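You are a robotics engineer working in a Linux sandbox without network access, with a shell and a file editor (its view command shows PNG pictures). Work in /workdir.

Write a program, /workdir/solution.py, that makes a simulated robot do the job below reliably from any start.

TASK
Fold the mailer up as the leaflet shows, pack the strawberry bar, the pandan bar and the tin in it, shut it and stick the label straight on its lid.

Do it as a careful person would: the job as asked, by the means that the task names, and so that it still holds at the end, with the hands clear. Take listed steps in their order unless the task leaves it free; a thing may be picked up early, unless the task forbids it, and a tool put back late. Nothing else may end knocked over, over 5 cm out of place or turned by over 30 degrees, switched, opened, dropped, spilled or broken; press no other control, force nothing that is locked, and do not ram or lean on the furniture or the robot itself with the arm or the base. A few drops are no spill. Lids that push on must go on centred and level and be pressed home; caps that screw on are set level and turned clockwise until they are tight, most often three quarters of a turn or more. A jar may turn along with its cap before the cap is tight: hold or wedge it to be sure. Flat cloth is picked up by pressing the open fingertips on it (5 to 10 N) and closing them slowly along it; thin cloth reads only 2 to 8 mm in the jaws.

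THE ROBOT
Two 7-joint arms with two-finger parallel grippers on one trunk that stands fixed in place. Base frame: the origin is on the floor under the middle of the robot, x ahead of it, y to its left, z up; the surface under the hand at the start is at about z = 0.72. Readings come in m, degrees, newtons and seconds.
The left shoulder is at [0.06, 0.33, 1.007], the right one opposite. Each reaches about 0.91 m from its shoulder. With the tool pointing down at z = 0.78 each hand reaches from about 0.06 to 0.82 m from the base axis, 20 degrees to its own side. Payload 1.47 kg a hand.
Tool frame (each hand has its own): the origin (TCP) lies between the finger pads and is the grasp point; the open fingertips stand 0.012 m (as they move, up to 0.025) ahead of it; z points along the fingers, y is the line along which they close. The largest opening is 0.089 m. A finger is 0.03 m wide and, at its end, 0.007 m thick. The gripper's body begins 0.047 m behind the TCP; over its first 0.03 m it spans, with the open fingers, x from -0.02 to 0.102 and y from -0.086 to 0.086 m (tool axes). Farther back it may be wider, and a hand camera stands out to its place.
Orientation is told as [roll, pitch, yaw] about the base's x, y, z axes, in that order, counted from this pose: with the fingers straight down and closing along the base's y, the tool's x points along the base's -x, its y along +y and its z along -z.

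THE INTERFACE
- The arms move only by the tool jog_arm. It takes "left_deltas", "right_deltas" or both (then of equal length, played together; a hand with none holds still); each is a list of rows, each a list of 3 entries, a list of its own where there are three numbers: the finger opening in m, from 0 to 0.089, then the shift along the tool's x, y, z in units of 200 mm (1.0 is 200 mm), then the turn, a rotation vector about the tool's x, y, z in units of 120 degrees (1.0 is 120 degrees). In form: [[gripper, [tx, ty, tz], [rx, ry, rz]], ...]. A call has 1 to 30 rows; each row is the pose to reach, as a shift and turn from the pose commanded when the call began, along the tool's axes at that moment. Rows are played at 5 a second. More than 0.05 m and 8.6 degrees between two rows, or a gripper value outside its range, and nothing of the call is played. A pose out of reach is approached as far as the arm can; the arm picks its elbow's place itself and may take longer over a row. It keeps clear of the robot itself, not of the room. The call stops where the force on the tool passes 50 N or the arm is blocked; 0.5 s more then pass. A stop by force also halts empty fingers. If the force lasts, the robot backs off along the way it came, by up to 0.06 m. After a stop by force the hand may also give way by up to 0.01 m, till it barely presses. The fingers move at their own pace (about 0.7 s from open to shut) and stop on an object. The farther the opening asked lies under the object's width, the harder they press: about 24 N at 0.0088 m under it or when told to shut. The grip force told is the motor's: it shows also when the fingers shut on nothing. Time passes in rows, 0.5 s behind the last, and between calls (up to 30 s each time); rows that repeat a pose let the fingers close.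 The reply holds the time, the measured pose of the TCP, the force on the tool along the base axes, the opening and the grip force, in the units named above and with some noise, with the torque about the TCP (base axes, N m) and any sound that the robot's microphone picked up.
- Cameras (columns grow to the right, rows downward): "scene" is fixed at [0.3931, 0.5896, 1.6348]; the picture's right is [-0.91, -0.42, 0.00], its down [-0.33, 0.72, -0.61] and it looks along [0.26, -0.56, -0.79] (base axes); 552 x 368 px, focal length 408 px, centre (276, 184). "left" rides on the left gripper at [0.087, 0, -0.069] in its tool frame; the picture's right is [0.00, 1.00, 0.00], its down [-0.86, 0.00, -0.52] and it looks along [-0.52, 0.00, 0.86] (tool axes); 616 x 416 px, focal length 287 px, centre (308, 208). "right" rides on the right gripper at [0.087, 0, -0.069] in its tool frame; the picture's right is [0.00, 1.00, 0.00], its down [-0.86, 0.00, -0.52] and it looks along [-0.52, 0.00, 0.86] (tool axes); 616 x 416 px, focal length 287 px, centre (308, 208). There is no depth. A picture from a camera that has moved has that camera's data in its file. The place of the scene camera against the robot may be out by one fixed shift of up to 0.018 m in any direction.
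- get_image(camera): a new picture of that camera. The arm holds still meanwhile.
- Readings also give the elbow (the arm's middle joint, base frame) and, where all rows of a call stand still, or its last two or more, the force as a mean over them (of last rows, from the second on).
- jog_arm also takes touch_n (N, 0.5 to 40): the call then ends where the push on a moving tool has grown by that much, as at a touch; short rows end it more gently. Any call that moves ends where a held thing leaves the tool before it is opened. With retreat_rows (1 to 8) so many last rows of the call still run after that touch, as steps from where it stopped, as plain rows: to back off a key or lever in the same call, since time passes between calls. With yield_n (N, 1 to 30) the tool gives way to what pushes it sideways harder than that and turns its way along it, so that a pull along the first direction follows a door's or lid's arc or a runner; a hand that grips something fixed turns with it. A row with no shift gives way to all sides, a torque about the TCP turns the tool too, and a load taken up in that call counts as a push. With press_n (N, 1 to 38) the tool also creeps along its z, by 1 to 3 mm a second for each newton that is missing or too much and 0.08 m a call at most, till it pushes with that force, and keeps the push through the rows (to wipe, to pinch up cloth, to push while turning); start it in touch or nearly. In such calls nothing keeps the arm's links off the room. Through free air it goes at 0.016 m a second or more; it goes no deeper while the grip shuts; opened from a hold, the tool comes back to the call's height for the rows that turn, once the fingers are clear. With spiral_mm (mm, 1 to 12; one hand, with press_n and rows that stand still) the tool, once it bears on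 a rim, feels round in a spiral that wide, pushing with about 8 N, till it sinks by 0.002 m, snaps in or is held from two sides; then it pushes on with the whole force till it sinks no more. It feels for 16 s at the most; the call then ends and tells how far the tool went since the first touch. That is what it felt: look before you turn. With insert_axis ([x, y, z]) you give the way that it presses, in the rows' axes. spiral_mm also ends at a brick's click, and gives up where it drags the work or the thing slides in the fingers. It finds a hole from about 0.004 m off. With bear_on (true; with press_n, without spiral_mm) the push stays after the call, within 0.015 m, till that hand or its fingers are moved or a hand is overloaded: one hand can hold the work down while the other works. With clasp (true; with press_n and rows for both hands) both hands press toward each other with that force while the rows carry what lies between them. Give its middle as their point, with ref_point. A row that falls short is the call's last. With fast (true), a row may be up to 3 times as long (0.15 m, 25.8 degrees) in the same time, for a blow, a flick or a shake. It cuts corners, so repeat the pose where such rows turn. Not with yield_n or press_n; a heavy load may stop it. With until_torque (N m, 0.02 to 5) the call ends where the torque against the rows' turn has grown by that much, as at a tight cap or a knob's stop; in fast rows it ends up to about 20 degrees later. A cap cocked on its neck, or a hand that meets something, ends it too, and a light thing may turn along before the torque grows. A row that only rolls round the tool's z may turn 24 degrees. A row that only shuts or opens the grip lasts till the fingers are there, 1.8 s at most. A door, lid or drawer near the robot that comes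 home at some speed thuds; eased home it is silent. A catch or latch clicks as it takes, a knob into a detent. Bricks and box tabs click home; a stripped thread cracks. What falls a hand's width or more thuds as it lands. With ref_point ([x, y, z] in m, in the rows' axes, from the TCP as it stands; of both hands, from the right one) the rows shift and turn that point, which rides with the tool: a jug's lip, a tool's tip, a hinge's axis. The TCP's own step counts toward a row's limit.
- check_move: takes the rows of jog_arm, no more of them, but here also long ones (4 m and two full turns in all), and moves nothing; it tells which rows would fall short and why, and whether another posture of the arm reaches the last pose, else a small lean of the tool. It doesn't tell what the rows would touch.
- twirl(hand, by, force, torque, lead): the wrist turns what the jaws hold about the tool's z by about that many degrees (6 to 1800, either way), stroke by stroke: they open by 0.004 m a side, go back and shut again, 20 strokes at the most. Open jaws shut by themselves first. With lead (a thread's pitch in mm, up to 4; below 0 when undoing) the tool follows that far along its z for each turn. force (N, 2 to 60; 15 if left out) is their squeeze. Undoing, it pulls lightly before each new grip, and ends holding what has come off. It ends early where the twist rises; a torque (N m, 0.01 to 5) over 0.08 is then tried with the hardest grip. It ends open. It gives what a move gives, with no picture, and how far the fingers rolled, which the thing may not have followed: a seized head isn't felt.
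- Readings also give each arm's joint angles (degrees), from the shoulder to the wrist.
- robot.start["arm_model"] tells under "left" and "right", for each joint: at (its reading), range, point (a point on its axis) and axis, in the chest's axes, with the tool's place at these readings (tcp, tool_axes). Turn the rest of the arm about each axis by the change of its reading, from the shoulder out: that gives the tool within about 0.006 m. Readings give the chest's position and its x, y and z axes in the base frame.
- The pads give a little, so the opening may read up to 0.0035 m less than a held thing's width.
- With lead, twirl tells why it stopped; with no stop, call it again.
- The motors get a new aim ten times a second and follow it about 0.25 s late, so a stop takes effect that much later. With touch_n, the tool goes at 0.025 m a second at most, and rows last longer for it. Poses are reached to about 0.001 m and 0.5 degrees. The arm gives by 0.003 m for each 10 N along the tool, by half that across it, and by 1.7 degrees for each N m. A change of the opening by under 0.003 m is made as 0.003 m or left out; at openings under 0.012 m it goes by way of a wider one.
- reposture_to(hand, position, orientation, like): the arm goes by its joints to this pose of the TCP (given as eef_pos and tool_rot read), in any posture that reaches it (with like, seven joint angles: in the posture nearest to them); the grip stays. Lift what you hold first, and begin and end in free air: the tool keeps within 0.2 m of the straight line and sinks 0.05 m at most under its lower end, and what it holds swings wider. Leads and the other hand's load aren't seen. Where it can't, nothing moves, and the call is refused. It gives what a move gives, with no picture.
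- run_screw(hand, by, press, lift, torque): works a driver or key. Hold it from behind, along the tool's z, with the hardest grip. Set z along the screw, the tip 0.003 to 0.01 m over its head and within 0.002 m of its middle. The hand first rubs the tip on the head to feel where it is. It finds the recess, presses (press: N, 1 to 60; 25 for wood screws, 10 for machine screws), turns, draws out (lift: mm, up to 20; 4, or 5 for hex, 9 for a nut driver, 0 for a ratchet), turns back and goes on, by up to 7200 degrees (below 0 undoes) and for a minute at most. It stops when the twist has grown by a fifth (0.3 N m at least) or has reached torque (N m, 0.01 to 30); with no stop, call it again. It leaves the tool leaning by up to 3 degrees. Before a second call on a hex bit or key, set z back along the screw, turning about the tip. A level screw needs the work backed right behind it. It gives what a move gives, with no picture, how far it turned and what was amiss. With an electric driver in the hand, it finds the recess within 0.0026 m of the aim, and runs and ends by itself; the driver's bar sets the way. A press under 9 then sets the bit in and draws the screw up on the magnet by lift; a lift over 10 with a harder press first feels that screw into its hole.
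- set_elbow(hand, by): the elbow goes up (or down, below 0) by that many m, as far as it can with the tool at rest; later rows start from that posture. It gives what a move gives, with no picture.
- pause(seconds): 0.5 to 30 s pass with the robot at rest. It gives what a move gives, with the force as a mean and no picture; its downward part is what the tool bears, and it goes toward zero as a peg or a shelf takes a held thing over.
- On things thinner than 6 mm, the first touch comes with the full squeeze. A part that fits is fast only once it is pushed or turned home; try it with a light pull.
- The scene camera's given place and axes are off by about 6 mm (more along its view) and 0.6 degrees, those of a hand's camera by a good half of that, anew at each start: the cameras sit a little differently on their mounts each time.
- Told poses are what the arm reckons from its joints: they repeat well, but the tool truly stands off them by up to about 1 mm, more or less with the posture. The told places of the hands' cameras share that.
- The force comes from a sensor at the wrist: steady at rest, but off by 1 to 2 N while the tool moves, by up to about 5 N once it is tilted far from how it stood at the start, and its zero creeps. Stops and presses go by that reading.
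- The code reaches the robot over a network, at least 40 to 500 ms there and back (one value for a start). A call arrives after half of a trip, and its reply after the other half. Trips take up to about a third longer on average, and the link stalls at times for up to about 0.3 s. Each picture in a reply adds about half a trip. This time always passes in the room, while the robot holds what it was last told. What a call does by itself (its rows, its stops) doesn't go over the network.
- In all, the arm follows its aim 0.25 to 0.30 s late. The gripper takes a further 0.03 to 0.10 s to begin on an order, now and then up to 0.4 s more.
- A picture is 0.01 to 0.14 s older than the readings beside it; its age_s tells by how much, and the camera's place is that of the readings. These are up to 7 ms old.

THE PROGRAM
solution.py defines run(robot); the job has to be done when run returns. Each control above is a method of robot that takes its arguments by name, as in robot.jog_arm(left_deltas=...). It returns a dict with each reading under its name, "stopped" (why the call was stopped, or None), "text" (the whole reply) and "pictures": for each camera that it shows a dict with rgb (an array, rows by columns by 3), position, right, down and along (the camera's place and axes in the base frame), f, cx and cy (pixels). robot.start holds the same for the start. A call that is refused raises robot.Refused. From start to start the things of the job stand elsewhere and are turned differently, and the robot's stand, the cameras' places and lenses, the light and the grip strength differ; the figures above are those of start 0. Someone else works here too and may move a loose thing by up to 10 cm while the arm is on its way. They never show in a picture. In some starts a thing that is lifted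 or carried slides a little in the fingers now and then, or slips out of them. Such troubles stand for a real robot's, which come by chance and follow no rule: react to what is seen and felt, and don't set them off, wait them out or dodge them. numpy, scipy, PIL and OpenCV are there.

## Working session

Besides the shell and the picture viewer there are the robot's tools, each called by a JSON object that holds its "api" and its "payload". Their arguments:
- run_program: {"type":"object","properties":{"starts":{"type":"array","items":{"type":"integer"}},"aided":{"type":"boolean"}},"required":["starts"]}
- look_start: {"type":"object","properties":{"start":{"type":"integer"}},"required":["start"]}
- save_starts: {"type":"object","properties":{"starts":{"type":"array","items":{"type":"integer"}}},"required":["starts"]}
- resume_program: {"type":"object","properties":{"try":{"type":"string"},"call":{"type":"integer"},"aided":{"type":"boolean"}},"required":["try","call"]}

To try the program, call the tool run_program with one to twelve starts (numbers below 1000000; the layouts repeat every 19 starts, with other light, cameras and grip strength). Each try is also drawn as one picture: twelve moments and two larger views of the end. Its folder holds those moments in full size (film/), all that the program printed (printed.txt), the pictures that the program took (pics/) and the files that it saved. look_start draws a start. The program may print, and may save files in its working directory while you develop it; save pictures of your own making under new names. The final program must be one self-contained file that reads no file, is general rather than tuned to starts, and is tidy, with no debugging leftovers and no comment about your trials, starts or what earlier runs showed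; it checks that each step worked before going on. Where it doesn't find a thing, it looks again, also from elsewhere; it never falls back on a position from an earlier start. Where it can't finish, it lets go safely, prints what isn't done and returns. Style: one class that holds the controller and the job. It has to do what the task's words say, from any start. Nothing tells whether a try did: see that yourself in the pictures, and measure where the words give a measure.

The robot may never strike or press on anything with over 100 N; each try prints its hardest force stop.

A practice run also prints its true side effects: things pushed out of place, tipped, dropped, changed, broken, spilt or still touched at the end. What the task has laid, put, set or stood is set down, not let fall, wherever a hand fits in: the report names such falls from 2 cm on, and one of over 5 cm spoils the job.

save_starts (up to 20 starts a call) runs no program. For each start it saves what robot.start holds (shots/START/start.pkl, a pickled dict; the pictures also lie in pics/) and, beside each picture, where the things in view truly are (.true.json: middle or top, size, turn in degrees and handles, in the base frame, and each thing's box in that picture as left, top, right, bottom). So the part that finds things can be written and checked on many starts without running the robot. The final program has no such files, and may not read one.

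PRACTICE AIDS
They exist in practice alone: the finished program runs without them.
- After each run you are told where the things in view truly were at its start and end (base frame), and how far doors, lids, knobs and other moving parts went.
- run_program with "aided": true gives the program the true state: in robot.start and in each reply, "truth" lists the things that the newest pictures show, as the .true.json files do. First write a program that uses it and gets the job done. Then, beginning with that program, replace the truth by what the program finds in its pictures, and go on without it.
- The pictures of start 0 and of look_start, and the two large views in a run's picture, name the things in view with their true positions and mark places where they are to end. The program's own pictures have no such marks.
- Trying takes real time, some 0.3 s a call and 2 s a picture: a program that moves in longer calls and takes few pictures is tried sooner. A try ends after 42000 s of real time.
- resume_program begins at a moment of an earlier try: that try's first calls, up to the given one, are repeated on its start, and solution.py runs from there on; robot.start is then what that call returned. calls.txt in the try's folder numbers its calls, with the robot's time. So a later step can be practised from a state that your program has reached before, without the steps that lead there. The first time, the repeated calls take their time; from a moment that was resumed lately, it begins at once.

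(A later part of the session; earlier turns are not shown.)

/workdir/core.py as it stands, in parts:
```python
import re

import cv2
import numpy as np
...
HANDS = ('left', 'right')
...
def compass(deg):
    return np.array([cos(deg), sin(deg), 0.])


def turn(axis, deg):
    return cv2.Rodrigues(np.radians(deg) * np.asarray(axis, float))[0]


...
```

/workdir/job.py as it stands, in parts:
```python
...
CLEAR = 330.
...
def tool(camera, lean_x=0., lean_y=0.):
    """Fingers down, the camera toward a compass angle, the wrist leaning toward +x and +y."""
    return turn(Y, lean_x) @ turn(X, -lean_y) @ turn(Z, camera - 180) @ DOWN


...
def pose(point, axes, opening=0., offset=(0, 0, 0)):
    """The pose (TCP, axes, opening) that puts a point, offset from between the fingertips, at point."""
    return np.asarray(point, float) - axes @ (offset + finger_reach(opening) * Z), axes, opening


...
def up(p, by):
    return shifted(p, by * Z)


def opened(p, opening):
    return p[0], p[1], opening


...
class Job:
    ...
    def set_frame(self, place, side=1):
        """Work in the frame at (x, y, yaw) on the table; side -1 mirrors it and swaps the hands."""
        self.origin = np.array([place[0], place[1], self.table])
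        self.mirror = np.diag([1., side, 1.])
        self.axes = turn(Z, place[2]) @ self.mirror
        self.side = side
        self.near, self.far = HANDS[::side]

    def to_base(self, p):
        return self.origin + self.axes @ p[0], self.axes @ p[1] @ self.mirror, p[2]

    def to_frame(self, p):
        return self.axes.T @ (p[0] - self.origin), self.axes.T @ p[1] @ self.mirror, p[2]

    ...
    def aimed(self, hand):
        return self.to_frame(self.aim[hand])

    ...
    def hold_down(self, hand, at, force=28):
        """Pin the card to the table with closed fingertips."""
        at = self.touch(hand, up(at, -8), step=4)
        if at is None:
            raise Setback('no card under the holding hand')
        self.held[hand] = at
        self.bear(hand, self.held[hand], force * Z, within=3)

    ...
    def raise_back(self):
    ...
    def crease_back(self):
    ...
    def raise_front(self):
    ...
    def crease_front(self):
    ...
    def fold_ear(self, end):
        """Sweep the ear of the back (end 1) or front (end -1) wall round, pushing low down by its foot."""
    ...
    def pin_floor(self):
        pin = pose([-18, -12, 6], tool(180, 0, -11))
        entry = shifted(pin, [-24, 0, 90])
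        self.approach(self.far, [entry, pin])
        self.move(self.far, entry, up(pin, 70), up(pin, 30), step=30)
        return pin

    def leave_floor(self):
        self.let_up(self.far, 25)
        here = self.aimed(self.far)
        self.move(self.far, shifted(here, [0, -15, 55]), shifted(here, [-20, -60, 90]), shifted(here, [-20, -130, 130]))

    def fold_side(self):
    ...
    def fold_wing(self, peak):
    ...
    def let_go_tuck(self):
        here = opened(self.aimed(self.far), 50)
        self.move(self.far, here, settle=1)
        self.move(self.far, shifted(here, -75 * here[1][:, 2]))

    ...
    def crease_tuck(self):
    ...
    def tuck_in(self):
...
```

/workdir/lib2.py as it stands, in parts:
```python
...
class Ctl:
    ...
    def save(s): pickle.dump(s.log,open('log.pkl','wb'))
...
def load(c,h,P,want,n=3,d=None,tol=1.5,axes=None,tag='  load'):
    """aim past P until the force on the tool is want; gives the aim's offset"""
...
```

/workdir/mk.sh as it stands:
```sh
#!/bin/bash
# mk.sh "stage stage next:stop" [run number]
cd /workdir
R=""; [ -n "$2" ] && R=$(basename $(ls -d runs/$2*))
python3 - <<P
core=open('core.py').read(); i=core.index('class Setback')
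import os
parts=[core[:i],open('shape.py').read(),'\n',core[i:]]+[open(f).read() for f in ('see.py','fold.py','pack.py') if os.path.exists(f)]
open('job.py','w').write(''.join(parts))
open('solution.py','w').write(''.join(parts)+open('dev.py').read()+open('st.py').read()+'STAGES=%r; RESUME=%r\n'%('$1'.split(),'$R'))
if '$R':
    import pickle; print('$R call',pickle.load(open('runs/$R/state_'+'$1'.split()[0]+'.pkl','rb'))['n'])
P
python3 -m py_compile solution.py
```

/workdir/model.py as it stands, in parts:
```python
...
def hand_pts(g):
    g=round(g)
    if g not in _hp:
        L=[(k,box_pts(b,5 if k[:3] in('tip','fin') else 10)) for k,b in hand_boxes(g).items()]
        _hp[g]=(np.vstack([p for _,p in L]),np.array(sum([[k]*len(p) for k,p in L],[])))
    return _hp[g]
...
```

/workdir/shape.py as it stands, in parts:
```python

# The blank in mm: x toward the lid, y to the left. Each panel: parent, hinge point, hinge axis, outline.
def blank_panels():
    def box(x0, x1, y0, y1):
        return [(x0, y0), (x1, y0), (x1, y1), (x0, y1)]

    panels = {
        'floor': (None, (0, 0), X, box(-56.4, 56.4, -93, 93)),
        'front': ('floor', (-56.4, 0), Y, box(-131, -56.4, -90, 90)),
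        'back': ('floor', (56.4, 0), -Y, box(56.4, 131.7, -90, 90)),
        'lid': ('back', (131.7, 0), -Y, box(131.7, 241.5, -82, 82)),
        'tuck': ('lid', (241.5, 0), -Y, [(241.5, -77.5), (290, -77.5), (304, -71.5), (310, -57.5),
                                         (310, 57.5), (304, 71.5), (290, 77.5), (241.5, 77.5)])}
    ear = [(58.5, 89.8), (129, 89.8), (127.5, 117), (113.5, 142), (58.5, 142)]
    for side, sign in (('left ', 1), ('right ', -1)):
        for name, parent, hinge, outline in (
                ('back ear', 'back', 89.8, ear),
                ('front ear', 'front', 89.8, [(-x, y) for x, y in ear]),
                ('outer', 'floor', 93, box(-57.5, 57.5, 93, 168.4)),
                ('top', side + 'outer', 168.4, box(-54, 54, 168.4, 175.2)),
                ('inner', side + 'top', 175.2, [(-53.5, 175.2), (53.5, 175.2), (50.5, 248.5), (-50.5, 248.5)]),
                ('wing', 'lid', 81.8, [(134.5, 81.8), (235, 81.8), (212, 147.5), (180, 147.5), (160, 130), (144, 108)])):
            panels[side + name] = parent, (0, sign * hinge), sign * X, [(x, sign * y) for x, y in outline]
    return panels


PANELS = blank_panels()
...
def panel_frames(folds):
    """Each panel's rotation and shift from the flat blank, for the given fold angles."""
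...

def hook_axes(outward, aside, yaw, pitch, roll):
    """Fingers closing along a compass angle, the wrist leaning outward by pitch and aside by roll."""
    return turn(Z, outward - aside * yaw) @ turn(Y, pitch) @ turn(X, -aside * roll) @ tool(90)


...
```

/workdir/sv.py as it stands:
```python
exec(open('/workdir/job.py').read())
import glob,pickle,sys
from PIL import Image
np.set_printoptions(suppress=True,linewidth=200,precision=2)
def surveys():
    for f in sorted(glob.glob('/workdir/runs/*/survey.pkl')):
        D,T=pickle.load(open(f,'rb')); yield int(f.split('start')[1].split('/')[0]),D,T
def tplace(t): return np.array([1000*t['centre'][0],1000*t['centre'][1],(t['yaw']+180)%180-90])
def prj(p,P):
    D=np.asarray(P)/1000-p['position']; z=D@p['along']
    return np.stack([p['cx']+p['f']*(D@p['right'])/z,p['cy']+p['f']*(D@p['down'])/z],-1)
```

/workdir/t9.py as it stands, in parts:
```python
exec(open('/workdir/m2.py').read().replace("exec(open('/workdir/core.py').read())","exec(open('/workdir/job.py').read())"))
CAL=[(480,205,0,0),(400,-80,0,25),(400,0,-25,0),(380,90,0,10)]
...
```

```bash
cd /workdir; cat > eye.py <<'P'


# ---- pictures

def log_colours(rgb):
    """Per pixel: log of red over green, log of green over blue, and the lightness."""
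    logs = np.log(cv2.GaussianBlur(rgb.astype(np.float32), (0, 0), 0.6) + 4)
    return logs[..., 0] - logs[..., 1], logs[..., 1] - logs[..., 2], np.exp(logs.mean(2))


def colour_cast(rgb):
    """The tint of the white table, which is the brightest large thing in view."""
    red, yellow, light = log_colours(rgb)
    bright = (light > np.percentile(light, 80)) & (rgb.max(2) < 250)
    return np.median(red[bright]), np.median(yellow[bright])


def ramp(value, low, high):
    return np.clip((value - low) / (high - low), 0, 1)


def colour_maps(rgb, cast):
    """How much each pixel looks like each kind of thing, from 0 to 1."""
    red, yellow, light = log_colours(rgb)
    red, yellow, light = red - cast[0], yellow - cast[1], light / np.percentile(light, 88)
    brown, hue = 1.53 * red + 2.53 * yellow, 0.86 * red - 0.52 * yellow
    card = ramp(brown, 0.1, 0.9) * ramp(np.abs(hue), 0.22, 0.12)
    return {'card': card, 'light': light,
            'paper': ramp(cv2.morphologyEx(light, cv2.MORPH_CLOSE, np.ones((5, 5))), 0.3, 0.9),
            'strawberry bar': ramp(hue, 0.15, 0.4), 'pandan bar': ramp(-red, 0.15, 0.6),
            'tin': ramp(brown, 0.3, 0.8) * ramp(hue, 0.4, 0.25) * ramp(light, 0.8, 0.6)}


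def project(view, points):
    local = (points - view.place) @ view.axes
    return view.centre + view.focal * local[..., :2] / np.maximum(local[..., 2:], 1)


def sample(image, pixels):
    pixels = pixels.astype(np.float32) - 0.5
    return cv2.remap(image, pixels[..., 0], pixels[..., 1], cv2.INTER_LINEAR)


def silhouette(view, solids):
    """The mask of some convex solids in a view."""
    mask = np.zeros(view.known.shape, np.uint8)
    for solid in solids:
        hull = cv2.convexHull(np.round(8 * project(view, solid) - 4).clip(-1e6, 1e6).astype(np.int32))
        cv2.fillConvexPoly(mask, hull, 1, shift=3)
    return mask.astype(np.float32)


def outline(view, solids):
    """Points along the solids' common outline: the corners they lie between, how far along, and the normals."""
    first, found = 0, []
    for solid in solids:
        pixels = project(view, solid).astype(np.float32)
        ring = cv2.convexHull(pixels, returnPoints=False)[:, 0]
        for a, b in zip(ring, np.roll(ring, -1)):
            along = pixels[b] - pixels[a]
            length = np.linalg.norm(along)
            count = min(int(length / 4), 150)
            found += [(first + a, first + b, (i + 0.5) / count, along[1] / length, -along[0] / length) for i in range(count)]
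        first += len(solid)
    found = np.reshape(found, (-1, 5))
    return found[:, :2].astype(int), found[:, 2:3], found[:, 3:]


def refine(views, kind, model, start, spread, spans=(10, 6, 4, 3, 3)):
    """Fit the outline of model(values, view), a list of convex solids, to the edges of one kind of colour.

    Gives the values and the share of the outline that then lies on an edge.
    """
    start, spread = np.array(start, float), np.array(spread, float)
    values, support = start, 0.
    for span in spans:
        rows, misses, hits = [np.diag(1 / spread)], [(start - values) / spread], []
        for view in views:
            solids = model(values, view)
            ends, part, normal = outline(view, solids)

            def pixels(solids):
                corners = np.vstack(solids)
                return project(view, corners[ends[:, 0]] * (1 - part) + corners[ends[:, 1]] * part)

            if not len(ends):
                continue
            here, steps = pixels(solids), np.arange(-span - 2, span + 2.1, 0.5)
            across = here[:, None] + normal[:, None] * steps[:, None]
            usable = (sample(view.known, across).min(1) > 0.5) & (sample(silhouette(view, solids), across[:, steps == 2])[:, 0] < 0.3)
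            profile = sample(view.maps[kind], across)
            fall = np.maximum(profile[:, :-6] - profile[:, 6:], 0)
            middle = steps[3:-3]
            best = np.argmax(fall * (1 - 0.4 * np.abs(middle) / span), 1)
            peak = np.maximum(fall - 0.4 * fall[np.arange(len(best)), best, None], 0) * (np.abs(middle - middle[best, None]) < 2.1)
            miss = peak @ middle / (peak.sum(1) + 1e-6)
            strong = usable & (fall[np.arange(len(best)), best] > 0.3)
            weight = strong / np.hypot(1, 4 * miss / span)
            slopes = [((pixels(model(values + step, view)) - here) * normal).sum(1) / 0.1 for step in 0.1 * np.eye(len(values))]
            rows.append(np.transpose(slopes) * weight[:, None])
            misses.append(miss * weight)
            hits += list((strong & (np.abs(miss) < 1.5))[usable])
        values = values + np.linalg.lstsq(np.vstack(rows), np.concatenate(misses), rcond=None)[0]
        support = np.sum(hits) / max(len(hits), 20)
    return values, support


def ground_points(middle, half, cell, height):
    steps = cell * np.arange(-half // cell, half // cell + 1)
    x, y = np.meshgrid(middle[0] + steps, middle[1] + steps)
    return np.dstack([x, y, np.full_like(x, height)]).astype(float)


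def search(views, kind, points, inside, outside, yaws):
    """The best match, on a level grid of points, for polygons of one colour that lie within others of another.

    Gives (x, y, yaw) and a score that is 1 for a perfect match.
    """
    seen = sum(sample(view.known, project(view, points)) for view in views)
    evidence = sum(sample((2 * view.maps[kind] - 1) * view.known, project(view, points)) for view in views)
    evidence /= np.maximum(seen, 1)
    cell = points[0, 1, 0] - points[0, 0, 0]
    half = int(max(np.linalg.norm(polygon, axis=1).max() for polygon in outside) / cell) + 1
    best = -1., None
    for yaw in yaws:
        masks = np.zeros((2, 2 * half + 1, 2 * half + 1), np.uint8)
        for mask, polygons in zip(masks, (inside, outside)):
            for polygon in polygons:
                corners = np.array(polygon) @ turn(Z, yaw)[:2, :2].T / cell + half
                cv2.fillPoly(mask, [np.round(8 * corners).astype(np.int32)], 1, shift=3)
        ring = masks[1] > masks[0]
        kernel = (masks[0] / masks[0].sum() - ring / ring.sum()).astype(np.float32) / 2
        score = cv2.filter2D(evidence, -1, kernel, borderType=cv2.BORDER_CONSTANT)
        if score.max() > best[0]:
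            best = score.max(), np.r_[points.reshape(-1, 3)[score.argmax(), :2], yaw]
    return best[1], best[0]
P
python3 - <<'P'
s=open('/workdir/mk.sh').read().replace("open('shape.py').read(),'\\n'","open('shape.py').read(),open('eye.py').read(),'\\n\\n'")
open('/workdir/mk.sh','w').write(s)
s=open('/workdir/core.py').read().replace("import re\n","import re\nfrom types import SimpleNamespace\n")
open('/workdir/core.py','w').write(s)
s=open('/workdir/shape.py').read()
s=s.replace('''def blank_panels():
    def box(x0, x1, y0, y1):
        return [(x0, y0), (x1, y0), (x1, y1), (x0, y1)]

''','''def blank_panels():
''').replace('''
# The blank in mm''','''
def box(x0, x1, y0, y1):
    return [(x0, y0), (x1, y0), (x1, y1), (x0, y1)]


def prism(polygon, low, high):
    return np.array([(x, y, z) for z in (low, high) for x, y in polygon], float)


def placed(solids, place, height):
    """Solids moved to (x, y, yaw) at a height."""
    axes = turn(Z, place[2]).T
    return [solid @ axes + [place[0], place[1], height] for solid in solids]


# The blank in mm''')
s=s.replace('''def hook_axes(''','''SLABS = {name: prism(panel[3], 0, 3) for name, panel in PANELS.items()}


def mailer_solids(folds):
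    frames = panel_frames(folds)
    return [slab @ frames[name][0].T + frames[name][1] for name, slab in SLABS.items()]


def hook_axes(''')
open('/workdir/shape.py','w').write(s)
P
./mk.sh survey
cat >> sv.py <<'P'
def mkview(p,hand,cast,mount=np.zeros(6),g=0):
    axes=np.array([p['right'],p['down'],p['along']]).T; axes=Rotation.from_matrix(axes).as_matrix()
    v=SimpleNamespace(hand=hand,place=1000*np.array(p['position']),axes=axes,focal=p['f'],centre=np.array([p['cx'],p['cy']]),maps=colour_maps(p['rgb'],cast),known=np.ones(p['rgb'].shape[:2],np.float32),rgb=p['rgb'])
    cv2.fillPoly(v.known,[np.array([(285-1.45*g,232),(331+1.45*g,232),(375+1.45*g,330),(430+g,395),(616,400),(616,416),(0,416),(0,400),(186-g,395),(241-1.45*g,330)],np.int32)],0)
    v.place=v.place+v.axes@mount[:3]; v.axes=v.axes@turn(mount[3:],1)
    return v
def views_of(D):
    cast={h:colour_cast([d[2] for d in D if d[1]==h][0]['rgb']) for h in HANDS}
    return {(t,h):mkview(p,h,cast[h]) for t,h,p in D if h!='scene'}
P
cat > t12.py <<'P'
exec(open('/workdir/sv.py').read())
import time
out=[]
for n,D,T in surveys():
    V=views_of(D); m=tplace(T['mailer']); t0=time.time()
    polys=[p[3] for p in PANELS.values()]
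    pl,sc=search([V['over',h] for h in HANDS],'card',ground_points((480,50),500,6,722),polys,[box(-150,330,-170,170),box(-80,80,-270,270)],range(-60,61,3))
    t1=time.time(); flat=mailer_solids({})
    def model(v,view):
        k=4+6*(view.hand=='right'); mt=v[k:k+6]; R=view.axes@turn(mt[3:],1)
        return [(s-view.place-view.axes@mt[:3])@R@view.axes.T+view.place for s in placed(flat,v[:3],v[3])]
    vs=[v for k,v in V.items() if k[0]!='thing']
    r,sup=refine(vs,'card',model,[*pl,720]+[0]*12,[30,30,10,3]+[4,4,4,.5,.5,.5]*2,(14,10,6,4,3,3))
    print(n,m,pl,round(sc,2),r[:4],round(sup,2),r[4:10],r[10:],round(t1-t0,1),round(time.time()-t1,1))
    P=ground_points((520,50),480,3,720)
    L=np.max([sample(np.maximum(v.maps['light'],v.maps['card'])*v.known,project(v,P)) for v in V.values()],0)
    out.append((np.clip(L.T[::-1,::-1],0,1)*255).astype(np.uint8))
Image.fromarray(np.vstack([np.hstack(out[:5]),np.hstack(out[5:10])])).save('v/a.png')
P
python3 t12.py
```

```text
19 [498.   5.  18.] [498.   8.  18.] 0.89 [497.96   5.11  17.88 718.28] 0.91 [ 1.42 -2.09 -3.6  -0.09 -0.14  0.03] [ 2.54  0.24  7.52  0.04 -0.19  0.02] 0.1 0.4
20 [372. -25.  -7.] [372. -28.  -6.] 0.84 [372.55 -24.82  -7.16 717.96] 0.93 [-0.5   3.12  0.51  0.21  0.1  -0.05] [-1.03  0.15 -7.94 -0.12  0.06  0.25] 0.1 0.4
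21 [453.  88.  -4.] [456.  86.  -3.] 0.88 [452.09  88.59  -3.91 719.41] 0.92 [ 5.   -2.68 -2.59 -0.07  0.18  0.13] [-1.21  1.04  1.55  0.19 -0.19 -0.24] 0.1 0.4
22 [424.  41.  -4.] [426.  38.  -3.] 0.91 [423.46  40.77  -3.85 719.43] 0.96 [ 1.6  -5.91  4.44 -0.27 -0.1   0.01] [-0.49 -0.27  0.68 -0.23 -0.13 -0.13] 0.1 0.4
23 [377. -13.  14.] [378. -16.  15.] 0.85 [376.74 -13.24  13.57 719.36] 0.96 [ 1.21 -3.   -0.25 -0.54 -0.02 -0.08] [-3.38 -0.36 -6.62 -0.27 -0.4   0.3 ] 0.1 0.4
24 [388. 100.   2.] [390. 104.   3.] 0.87 [388.21 100.5    1.8  719.93] 0.96 [-0.63 -1.96 -2.46  0.04 -0.19  0.05] [ 3.45  2.59  4.2   0.05 -0.3   0.15] 0.1 0.4
25 [401.  29.  13.] [402.  26.  12.] 0.86 [400.35  28.96  12.61 719.38] 0.96 [ 2.2  -5.64 -1.43 -0.17  0.53 -0.04] [ 1.26  1.    2.12 -0.23  0.24  0.2 ] 0.1 0.5
26 [419.  91. -21.] [420.  86. -21.] 0.86 [419.    91.28 -21.14 718.95] 0.96 [ 4.69 -4.23 -4.12 -0.11  0.02  0.37] [ 1.56 -0.15 -0.22 -0.2   0.18 -0.38] 0.1 0.4
27 [415.  62.   0.] [414.  62.   0.] 0.9 [414.4   61.52  -0.43 719.26] 0.96 [-3.16 -2.1   3.27  0.1   0.34 -0.27] [ 0.64  0.81  2.51 -0.07 -0.15  0.34] 0.1 0.4
28 [451.  27.  18.] [450.  26.  18.] 0.86 [450.3   26.4   18.42 717.75] 0.93 [ 3.76 -3.65 -3.58  0.01  0.14 -0.14] [-3.07 -2.28  8.6  -0.53  0.03  0.37] 0.1 0.4
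```

View /workdir/v/a.png

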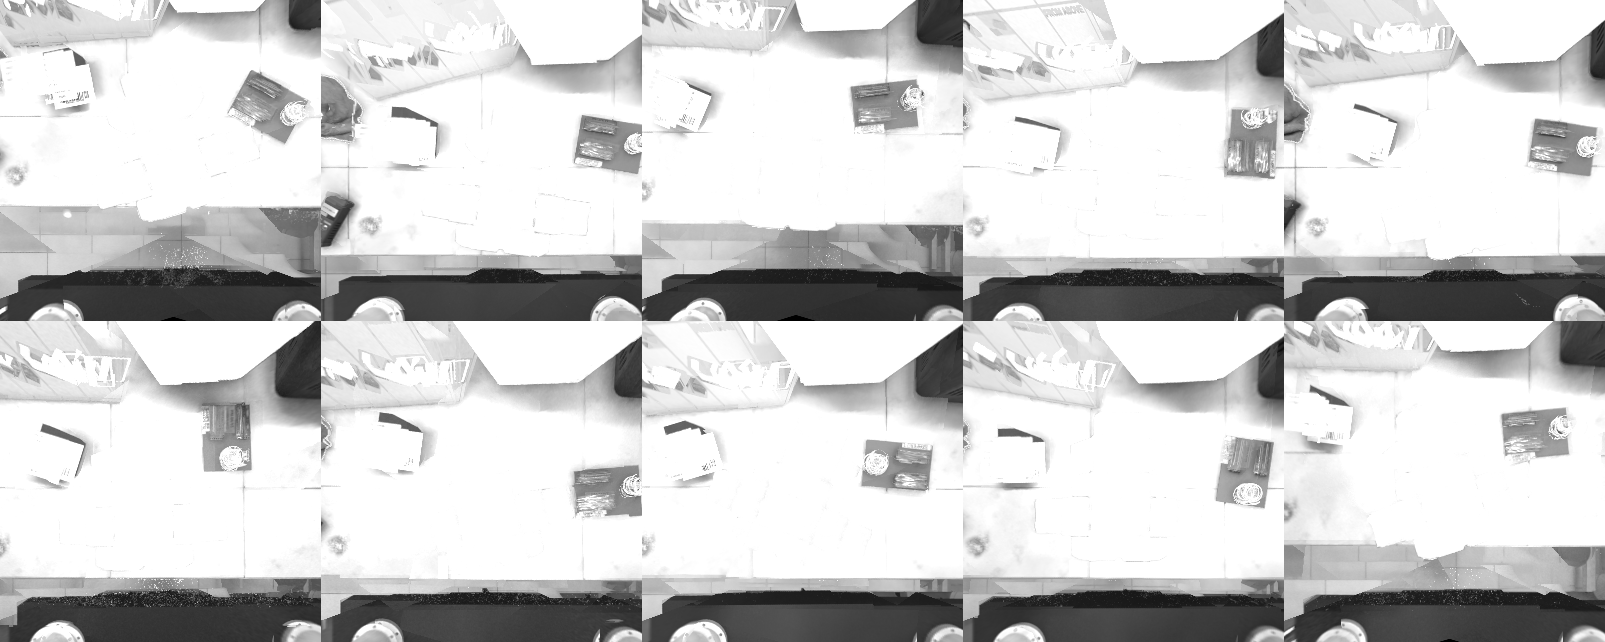

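```bash
cd /workdir; cat >> sv.py <<'P'
FLAT=mailer_solids({})
def calib(D):
    V=views_of(D); polys=[p[3] for p in PANELS.values()]
    pl,sc=search([V['over',h] for h in HANDS],'card',ground_points((480,50),500,6,722),polys,[box(-150,330,-170,170),box(-80,80,-270,270)],range(-60,61,3))
    def model(v,view):
        k=3+6*(view.hand=='right'); mt=v[k:k+6]; R=view.axes@turn(mt[3:],1)
        return [(s-view.place-view.axes@mt[:3])@R@view.axes.T+view.place for s in placed(FLAT,v[:3],720)]
    r,sup=refine([v for k,v in V.items() if k[0]!='thing'],'card',model,[*pl]+[0]*12,[30,30,10]+[4,4,4,.5,.5,.5]*2,(14,10,6,4,3,3))
    for v in V.values():
        mt=r[3:9] if v.hand=='left' else r[9:]; v.place=v.place+v.axes@mt[:3]; v.axes=v.axes@turn(mt[3:],1)
    return V,r,sup
P
cat > t13.py <<'P'
exec(open('/workdir/sv.py').read())
s=0.4; xs=np.arange(-145,322,s); ys=np.arange(-5,262,s); G=np.dstack([*np.meshgrid(xs,ys),np.full((len(ys),len(xs)),2.)])
A=0;W=0
for n,D,T in surveys():
    V,r,sup=calib(D)
    for k,v in V.items():
        for sg in (1,-1):
            px=project(v,placed([G*[1,sg,1]],r[:3],720)[0]); w=sample(v.known,px); A=A+sample(v.maps['card'],px)*w; W=W+w
im=np.dstack([(A/W*200+30).astype(np.uint8)]*3).copy()
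for nme,p in PANELS.items():
    cv2.polylines(im,[np.round((np.array(p[3])-[xs[0],ys[0]])/s*8).astype(np.int32)],True,(255,0,0),1,cv2.LINE_AA,3)
for x in range(-140,320,20): cv2.putText(im,str(x),(int((x-xs[0])/s),660),0,0.35,(255,255,0)); cv2.line(im,(int((x-xs[0])/s),645),(int((x-xs[0])/s),667),(255,255,0))
for y in range(0,260,20): cv2.putText(im,str(y),(0,int((y-ys[0])/s)),0,0.35,(255,255,0)); cv2.line(im,(0,int((y-ys[0])/s)),(25,int((y-ys[0])/s)),(255,255,0))
Image.fromarray(im).save('v/a.png')
P
python3 t13.py
```

```text
(no output)
```

View /workdir/v/a.png

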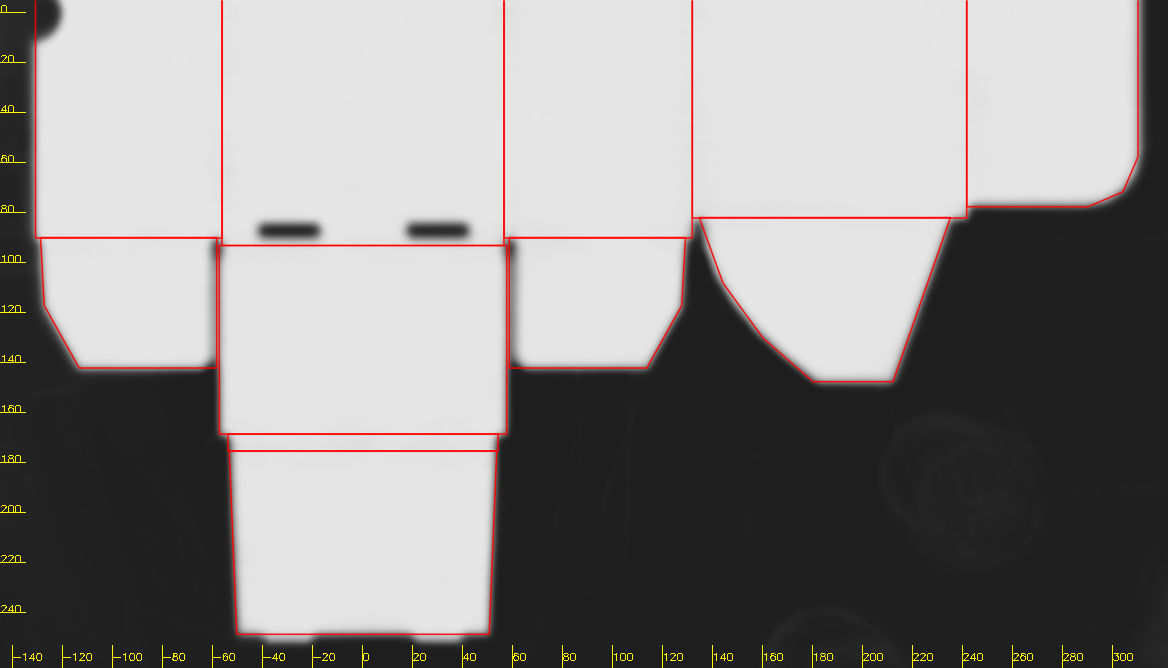

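```bash
cd /workdir; python3 - <<'P'
s=open('eye.py').read()
s=s.replace("""'paper': ramp(cv2.morphologyEx(light, cv2.MORPH_CLOSE, np.ones((5, 5))), 0.3, 0.9),""","""'label': ramp(cv2.morphologyEx(light, cv2.MORPH_CLOSE, np.ones((5, 5))), 0.3, 0.9),
            'board': ramp(light, 0.72, 0.55) * ramp(light, 0.15, 0.25) * (1 - card),""")
open('eye.py','w').write(s)
P
./mk.sh survey; cat > t14.py <<'P'
exec(open('/workdir/sv.py').read())
DISC=[26*compass(a)[:2] for a in range(0,360,15)]
SH={'strawberry bar':(box(-49.5,49.5,-21,21),18),'pandan bar':(box(-49.5,49.5,-21,21),18),'tin':(DISC,25)}
def grown(p,by): p=np.array(p); return p*(1+by/np.abs(p).max(0))
out=[]
for n,D,T in surveys():
    V,r,sup=calib(D); o=[]; allv=[v for k,v in V.items() if k[0]!='thing']
    b,sc=search(allv,'board',ground_points((600,-260),330,5,726),[box(-100,100,-75,75)],[box(-120,120,-95,95)],range(0,180,5))
    t=T['sample board']; e=lambda p,t,m=180,o=0:np.r_[p[:2]-1000*np.array(t['centre'][:2]),(p[2]-t['yaw']+o+m/2)%m-m/2].round(1)
    o+=['board',e(b,t),round(float(sc),2)]
    vs=[V['thing','right']] if ('thing','right') in V else [V['cal1','right']]
    for k,(sh,h) in SH.items():
        p,sc=search(vs,k,ground_points(b,260,3,726+h),[sh],[grown(sh,12)],range(0,180,6) if k!='tin' else [0])
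        p,sup=refine(vs,k,lambda v,_:placed([prism(sh,0,h)],v,726),p,(5,5,8),(6,4,3,3))
        o+=[k[:3],e(p,T[k])[:3-(k=='tin')],round(float(sc),2),round(sup,2)]
    L=box(-46,46,-50,50)
    p0,sc0=search(allv,'label',ground_points((620,340),300,4,795.5),[L],[box(-22,95,-59,59),L],range(-60,61,5))
    vs=[V['thing','left']]
    p,sc=search(vs,'label',ground_points(p0,150,3,795.5),[L],[box(-22,95,-59,59),L],range(-60,61,4))
    p,sup=refine(vs,'label',lambda v,_:placed([prism(L,0,0.2)],v,795.3),p,(5,5,8),(6,4,3,3))
    o+=['lab',e(p0,T['label'],180,90),round(float(sc0),2),e(p,T['label'],180,90),round(float(sc),2),round(sup,2)]
    P=ground_points((r[0]-150,r[1]),350,2,720)
    prof=np.nanmedian([np.where(sample(v.known,project(v,P))>.99,sample(v.maps['light'],project(v,P)),np.nan) for v in allv],(0,1))
    st=np.nan_to_num(prof[3:]-prof[:-3]); xs=P[0,:-3,0]+3; st[xs>r[0]-50]=0; st[xs<170]=0
    o+=['edge',xs[st.argmax()].round(),st.max().round(2)]
    print(n,*o)
    v=V.get(('thing','right'),V['cal1','right']); out.append(np.hstack([v.rgb[40:260,150:470],np.dstack([v.maps['strawberry bar'],v.maps['pandan bar'],v.maps['tin']])[40:260,150:470]*255]).astype(np.uint8))
Image.fromarray(np.vstack([np.hstack(out[i:i+2]) for i in (0,2,4)])).save('v/a.png')
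P
python3 t14.py 2>&1 | grep -v Warn
```

```text
19 board [ 2.  1. -1.] 0.73 str [-0.5 -3.7  0.4] 0.71 0.72 pan [ 0.4  0.9 -0.1] 0.85 0.42 tin [-61.  129.8] 0.53 0.24 lab [-1.  2. -6.] 0.72 [-0.2  0.4  0.2] 0.74 0.8 edge 199.0 0.41
20 board [2. 0. 0.] 0.76 str [-0.9 -1.8  0. ] 0.71 0.47 pan [-2.  -0.6 -0. ] 0.84 0.42 tin [-0.7 -1.5] 0.62 0.93 lab [ 0. -1. -2.] 0.74 [-0.3  1.2  0.5] 0.74 0.74 edge 189.0 0.43
Traceback (most recent call last):
  File "/workdir/t14.py", line 9, in <module>
    t=T['sample board']; e=lambda p,t,m=180,o=0:np.r_[p[:2]-1000*np.array(t['centre'][:2]),(p[2]-t['yaw']+o+m/2)%m-m/2].round(1)
      ~^^^^^^^^^^^^^^^^
KeyError: 'sample board'
```

View /workdir/v/a.png

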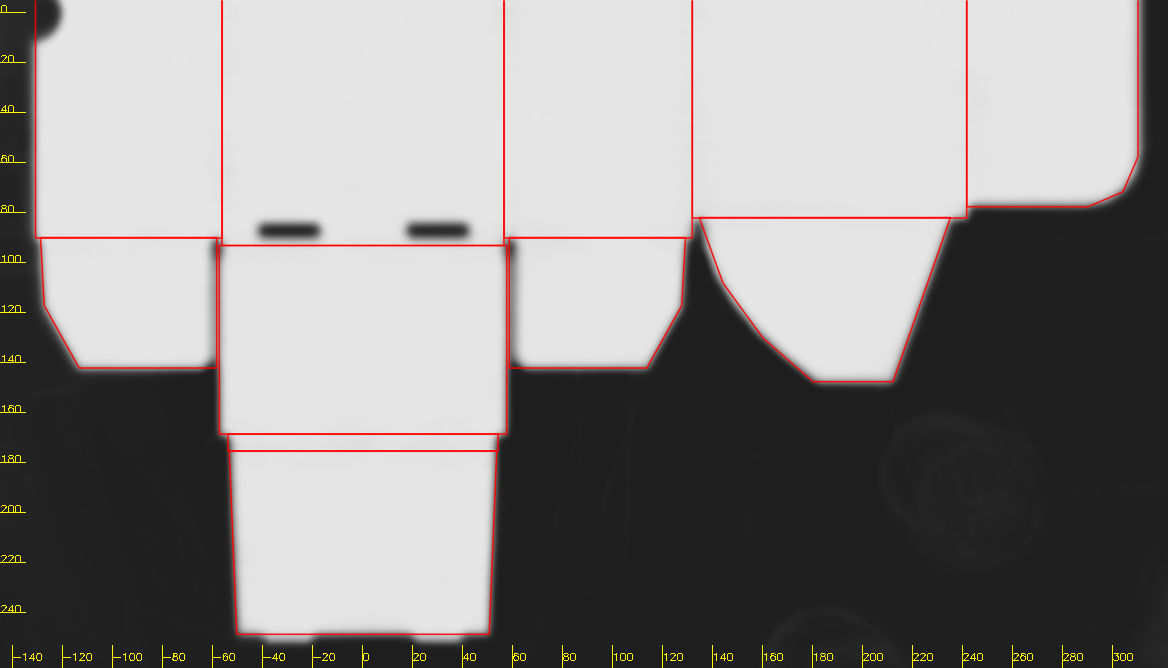

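```bash
cd /workdir; sed -i "s/t=T\['sample board'\];/t=T.get('sample board',T['tin']);/" t14.py; python3 t14.py 2>&1 | grep -v Warn | cut -c1-220
```

```text
19 board [ 2.  1. -1.] 0.73 str [-0.5 -3.7  0.4] 0.71 0.72 pan [ 0.4  0.9 -0.1] 0.85 0.42 tin [-61.  129.8] 0.53 0.24 lab [-1.  2. -6.] 0.72 [-0.2  0.4  0.2] 0.74 0.8 edge 199.0 0.41
20 board [2. 0. 0.] 0.76 str [-0.9 -1.8  0. ] 0.71 0.47 pan [-2.  -0.6 -0. ] 0.84 0.42 tin [-0.7 -1.5] 0.62 0.93 lab [ 0. -1. -2.] 0.74 [-0.3  1.2  0.5] 0.74 0.74 edge 189.0 0.43
21 board [-16.  67.  -1.] 0.76 str [-0.9  1.2  0.6] 0.86 0.77 pan [-1.5  2.6  0.5] 0.91 0.47 tin [-2.1 -1.1] 0.67 0.67 lab [ 0. -1. -2.] 0.72 [0.  0.1 0.3] 0.75 0.79 edge 197.0 0.37
22 board [ 1.  3. -3.] 0.8 str [-2.5 -0.6 -0.5] 0.62 0.79 pan [-4.4 -0.6 -0.2] 0.43 0.76 tin [ 0.7 -0.2] 0.62 0.96 lab [-4.  1. -9.] 0.72 [-1.1 -1.6 -0.4] 0.72 0.45 edge 194.0 0.49
23 board [-2.  2. -2.] 0.79 str [-0.7 -3.  -0.8] 0.67 0.51 pan [-2.1 -3.  -0.3] 0.84 0.43 tin [-0.4 -0.2] 0.59 0.93 lab [-2.  1. -4.] 0.74 [-0.7 -1.1  1. ] 0.75 0.77 edge 232.0 0.34
24 board [ 3.  2. -2.] 0.59 str [-2.4  0.5 -0.1] 0.89 0.77 pan [-1.4  0.  -1.6] 0.83 0.58 tin [  2.8 135.2] 0.54 0.2 lab [-2.  1. -3.] 0.74 [-0.8 -1.2 -0.2] 0.7 0.67 edge 233.0 0.41
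25 board [1. 2. 1.] 0.78 str [-0.4 -2.5 -0.4] 0.61 0.65 pan [-2.   1.5 -0. ] 0.83 0.43 tin [-0.9  0.2] 0.72 0.82 lab [1. 0. 2.] 0.73 [-0.2 -0.7 -0.6] 0.77 0.73 edge 193.0 0.5
26 board [0. 1. 0.] 0.78 str [-0.   0.9 -0.3] 0.88 0.46 pan [ 0.7  2.9 -0.9] 0.47 0.56 tin [ 1.1 -0.4] 0.54 0.82 lab [ 0.  1. -1.] 0.74 [-0.7  0.5 -0.4] 0.75 0.8 edge 194.0 0.53
27 board [-2.  0. -2.] 0.73 str [-2.7  0.2 -0.5] 0.88 0.77 pan [-3.4 -0.7 -1.1] 0.84 0.75 tin [-0.8  0.5] 0.55 0.71 lab [-1. -2. -2.] 0.79 [-0.1 -0.8  0.7] 0.73 0.6 edge 193.0 0.45
28 board [-1.  0. -1.] 0.73 str [-0.6 -3.  -0.7] 0.56 0.63 pan [-2.7  1.2 -0.1] 0.83 0.43 tin [-1.5 -0.6] 0.68 0.75 lab [-2. -2.  2.] 0.74 [-0.9 -1.2  0.9] 0.75 0.71 edge 195.0 0.46
```

View /workdir/v/a.png

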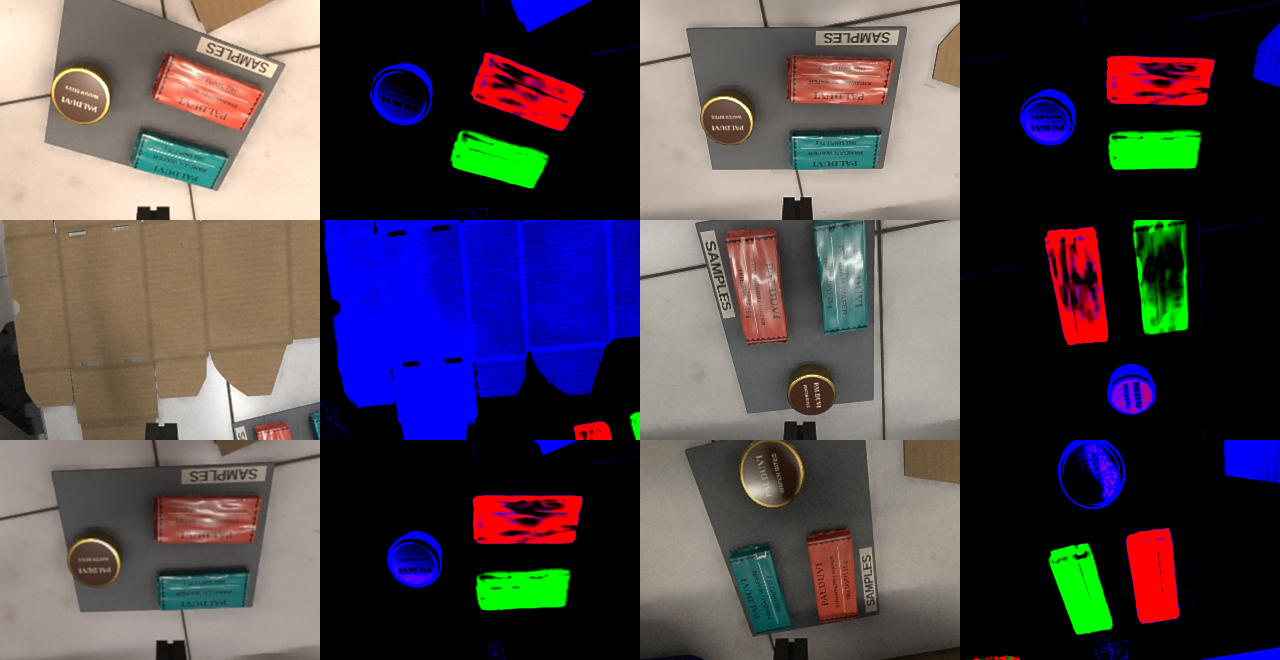

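```bash
cd /workdir; python3 - <<'P'
s=open('eye.py').read()
s=s.replace("""            'strawberry bar': ramp(hue, 0.15, 0.4), 'pandan bar': ramp(-red, 0.15, 0.6),
            'tin': ramp(brown, 0.3, 0.8) * ramp(hue, 0.4, 0.25) * ramp(light, 0.8, 0.6)}""","""            'strawberry bar': berry, 'pandan bar': filled(ramp(-red, 0.1, 0.4)),
            'tin': filled(ramp(brown, 0.25, 0.65) * (1 - cv2.dilate(berry, np.ones((5, 5)))))}""")
s=s.replace("""    return {'card': card,""","""    berry = filled(ramp(hue, 0.18, 0.36))
    return {'card': card,""")
s=s.replace('''def colour_maps(''','''def filled(image):
    """A colour map without the holes that glare and print leave in it."""
    mask = cv2.morphologyEx((image > 0.5).astype(np.uint8), cv2.MORPH_CLOSE, np.ones((3, 3)))
    cv2.drawContours(mask, cv2.findContours(mask, cv2.RETR_EXTERNAL, cv2.CHAIN_APPROX_SIMPLE)[0], -1, 1, -1)
    return np.maximum(image, cv2.erode(mask, np.ones((3, 3))))


def colour_maps(''')
open('eye.py','w').write(s)
P
./mk.sh survey; cat > t14.py <<'P'
exec(open('/workdir/sv.py').read())
DISC=[26*compass(a)[:2] for a in range(0,360,15)]
def grown(p,by): p=np.array(p); return p*(1+by/np.abs(p).max(0))
out=[];prs=[]
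for n,D,T in surveys():
    V,r,sup=calib(D); o=[]; allv=[v for k,v in V.items() if k[0]!='thing']
    for v in V.values(): v.maps['tin']*=1-cv2.dilate(silhouette(v,placed(FLAT,r,720)),np.ones((7,7)))
    vs=[V['thing','right']] if ('thing','right') in V else [V['cal1','right']]
    b=1000*np.array(T['tin']['centre'])
    for k in ('strawberry bar','pandan bar','tin'):
        sh,h=(DISC,25) if k=='tin' else (box(-49.5,49.5,-21,21),12)
        p0,sc0=search(allv,k,ground_points((600,-260),330,4,726+h),[sh],[grown(sh,12)],range(0,180,10) if k!='tin' else [0])
        p,sc=search(vs,k,ground_points(p0,130,3,726+h),[sh],[grown(sh,12)],range(0,180,6) if k!='tin' else [0])
        def body(v): return prism(DISC,0,25) if k=='tin' else np.vstack([prism(box(-v[3],v[3],-v[4],v[4]),v[5],v[5]),prism(box(-v[6],v[6],-v[7],v[7]),1,v[8])])
        e=lambda p,t,m=180,o=0:np.r_[p[:2]-1000*np.array(t['centre'][:2]),(p[2]-t['yaw']+o+m/2)%m-m/2].round(1)
        if k!='tin':
            tp=[*1000*np.array(T[k]['centre'][:2]),T[k]['yaw']]
            q,s2=refine(list(V.values()),k,lambda v,_:placed([body(v)],v,726),[*tp,49,21,9,42,18,17],(.3,.3,.3,3,3,3,3,3,3),(4,3,3,3)); prs.append(q[3:])
        p,sup=refine(vs,k,lambda v,_:placed([body([0,0,0,49.5,20.5,9,42,19,16])],v,726),p,(5,5,8),(6,4,3,3))
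        o+=[k[:3],e(p0,T[k])[:2],round(float(sc0),2),e(p,T[k])[:3-(k=='tin')],round(float(sc),2),round(sup,2)]
    print(n,*o)
    P=ground_points((r[0]-150,r[1]),350,2,720)
    prof=np.nanmedian([np.where(sample(v.known,project(v,P))>.99,sample(v.maps['light'],project(v,P)),np.nan) for v in allv],(0,1))
    out.append((P[0,:,0],prof))
print(np.median(prs,0),np.std(prs,0))
im=np.full((400,1200,3),255,np.uint8)
for i,(x,p) in enumerate(out):
    k=(x>150)&(x<550); cv2.polylines(im,[np.c_[(x[k]-150)*3,390-350*np.nan_to_num(p[k])].astype(np.int32)],False,(i*25,255-i*25,(i*90)%255))
for x in range(150,550,50): cv2.putText(im,str(x),((x-150)*3,398),0,0.4,(0,0,0))
Image.fromarray(im).save('v/a.png')
P
python3 t14.py 2>&1 | grep -v -e Warn -e prof= | cut -c1-220
```

```text
19 str [2. 1.] 0.75 [ 1.  -0.3  0.5] 0.9 0.69 pan [1. 1.] 0.73 [ 2.4 -0.6  0.1] 0.9 0.93 tin [-6.  5.] 0.62 [ 0.5 -1.4] 0.89 0.96
20 str [ 3. -1.] 0.85 [-0.6 -0.9  0.3] 0.89 0.71 pan [ 2. -1.] 0.85 [ 0.3 -1.8  0.6] 0.89 0.97 tin [-5.  7.] 0.61 [-0.5 -1.5] 0.88 1.0
21 str [-1. -1.] 0.84 [-0.8 -0.9  0.4] 0.92 0.66 pan [ 2. -1.] 0.84 [0.9 0.2 0.2] 0.91 0.84 tin [-12.  10.] 0.57 [-7.3  6.9] 0.63 0.17
22 str [0. 1.] 0.8 [-0.9 -1.4 -1.5] 0.88 0.69 pan [ 1. -1.] 0.76 [-0.9 -0.5  0. ] 0.92 0.66 tin [-9. 15.] 0.56 [ 0.6 -0. ] 0.41 1.0
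23 str [ 3. -1.] 0.86 [-0.4  0.  -0.8] 0.89 0.71 pan [2. 2.] 0.85 [ 1.4 -0.2 -0.2] 0.89 0.98 tin [-4.  7.] 0.61 [-0.3 -0.4] 0.87 1.0
24 str [2. 0.] 0.84 [ 0.3  0.1 -0.8] 0.95 0.56 pan [ 0. -2.] 0.77 [-1.1  0.7 -0.2] 0.87 0.55 tin [-3.  2.] 0.71 [-0.2 -0.2] 0.93 0.9
25 str [0. 0.] 0.91 [-0.6 -0.6 -0.7] 0.84 0.64 pan [ 2. -1.] 0.85 [-0.2  0.   1.1] 0.88 0.89 tin [-3.  6.] 0.71 [-0.6  0. ] 0.88 0.96
26 str [1. 1.] 0.88 [ 1.6 -0.5 -0.3] 0.91 0.97 pan [3. 2.] 0.83 [-0.2 -0.1 -0.9] 0.89 0.63 tin [-2.  2.] 0.73 [0.9 0.3] 0.92 0.96
27 str [ 1. -2.] 0.8 [ 0.2  0.  -1.1] 0.9 0.56 pan [ 0. -1.] 0.82 [-1.4 -0.6 -0.1] 0.92 0.54 tin [-3.  1.] 0.74 [-0.8  0.5] 0.92 0.77
28 str [ 1. -1.] 0.84 [-1.4 -1.  -0.6] 0.86 0.68 pan [-1.  0.] 0.84 [-0.2 -0.2  0.1] 0.88 0.95 tin [-9. 11.] 0.58 [-1.  -1.1] 0.87 0.96
[49.86 21.39  8.96 43.86 18.46 21.06] [0.71 1.17 2.27 2.07 0.84 2.05]
```

View /workdir/v/a.png

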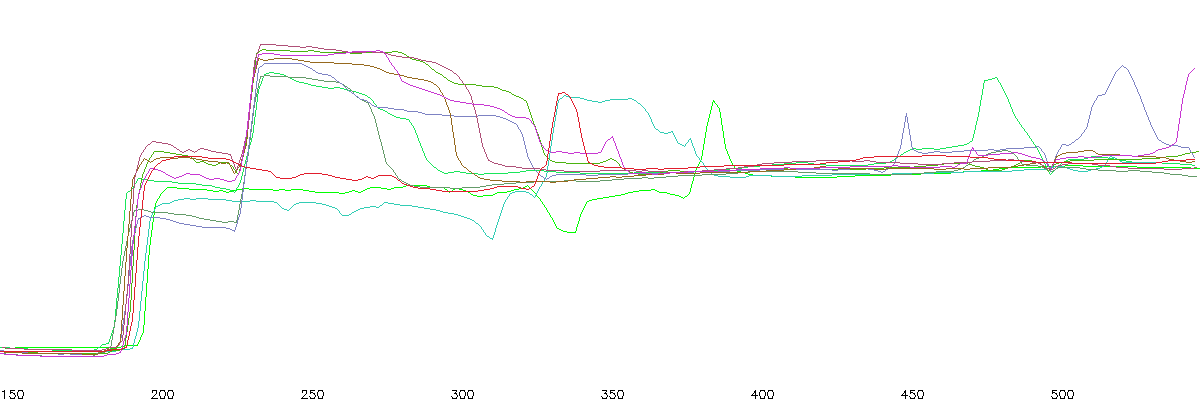

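```bash
cd /workdir; cat > dry.py <<'P'
exec(open('/workdir/model.py').read())
exec(open('/workdir/job.py').read())
rep=lambda *a:0
class FakeRobot:
    def __init__(s,i): s.start=pickle.load(open(f'/workdir/shots/{i}/start.pkl','rb'))
class Dry(Job):
    def __init__(s):
        Job.__init__(s,FakeRobot(8)); s.rec=[]; s.paths=[]
    def S(s,*a): pass
    def pic(s,*a): pass
    def park(s,h): s.aim[h]=s.to_base(pose([0,500*(1 if h==s.near else -1),400],tool(0)))
    def approach(s,h,path,height=CLEAR):
        over=up(path[0],max(0,height-path[0][0][2])); s.aim[h]=s.to_base(opened(over,0)); s.paths.append((h,[over,*path]))
    def move(s,hand,*path,other=None,**k):
        paths={hand:path}
        if other: paths[HANDS[hand=='left']]=other
        for h,r in s.rows(paths,15,8).items():
            s.rec+=[(h,s.to_frame(p)) for p in r]; s.aim[h]=r[-1]
        return True
    def touch(s,h,goal,**k): s.move(h,up(goal,6)); return up(goal,6)
    def bear(s,*a,**k): pass
    def actual(s,h): return s.aimed(h)
    def force(s,h): return np.array([0,0,3.])
    def compliance(s,h): return 0.1*np.eye(3)
def ears(c): pin=c.pin_floor(); c.move(c.far,up(pin,8)); c.hold_down(c.far,pin,22); c.fold_ear(1); c.fold_ear(-1); c.leave_floor()
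STG={'back':lambda c:c.raise_back(),'back2':lambda c:c.crease_back(),'front':lambda c:c.raise_front(),'front2':lambda c:c.crease_front(),'ears':ears,'side':lambda c:c.fold_side(),
 'wing':lambda c:(c.fold_wing(156),c.let_go_tuck()),'tuck':lambda c:(c.crease_tuck(),c.tuck_in())}
def record(name):
    c=Dry(); c.set_frame((400,0,0)); STG[name](c); return c
P
cat > t15.py <<'P'
exec(open('/workdir/dry.py').read())
ims=[]
for name in STG:
    c=record(name); im=np.full((330,330,3),255,np.uint8); px=lambda P:np.c_[165-P[:,1]/2.2,215-P[:,0]/2.2].round().astype(np.int32)
    for lim,col in ((150,(210,210,255)),(82,(120,200,120)),(36,(230,120,120))):
        for h,p in c.rec:
            H=hand_pts(p[2])[0]@p[1].T+p[0]; H=H[H[:,2]<lim]
            if len(H)>3: cv2.fillConvexPoly(im,cv2.convexHull(px(H)),col)
    for n,p in PANELS.items(): cv2.polylines(im,[px(np.array(p[3],float))],True,(90,60,0))
    for t in range(-300,401,100):
        cv2.line(im,(0,int(215-t/2.2)),(330,int(215-t/2.2)),(200,200,200)); cv2.line(im,(int(165-t/2.2),0),(int(165-t/2.2),330),(200,200,200))
    cv2.putText(im,name,(3,14),0,0.5,(0,0,0)); ims.append(im)
    for lim in (82,36):
        H=np.vstack([hand_pts(p[2])[0]@p[1].T+p[0] for h,p in c.rec if h=='left']); H=H[H[:,2]<lim]
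        if len(H): print(name,lim,H.min(0)[:2].round(),H.max(0)[:2].round(),end=' | ')
    print()
from PIL import Image
Image.fromarray(np.vstack([np.hstack(ims[:4]),np.hstack(ims[4:])])).save('v/a.png')
P
python3 t15.py
```

```text
back 82 [ 92. -10.] [282. 165.] | back 36 [122.  49.] [251. 146.] | 
back2 82 [-5. -4.] [251. 154.] | back2 36 [-4. 29.] [36. 54.] | 
front 82 [-191.    5.] [ -0. 181.] | front 36 [-161.   13.] [-28.  76.] | 
front2 82 [-203.  -68.] [34.  6.] | front2 36 [-147.  -66.] [  8. -25.] | 
ears 82 [-161.   49.] [233. 277.] | ears 36 [-133.   49.] [137. 227.] | 
side 82 [-109.    9.] [ 66. 304.] | side 36 [-31.  38.] [ 32. 279.] | 

tuck 82 [-12.  88.] [ 12. 123.] | 
```

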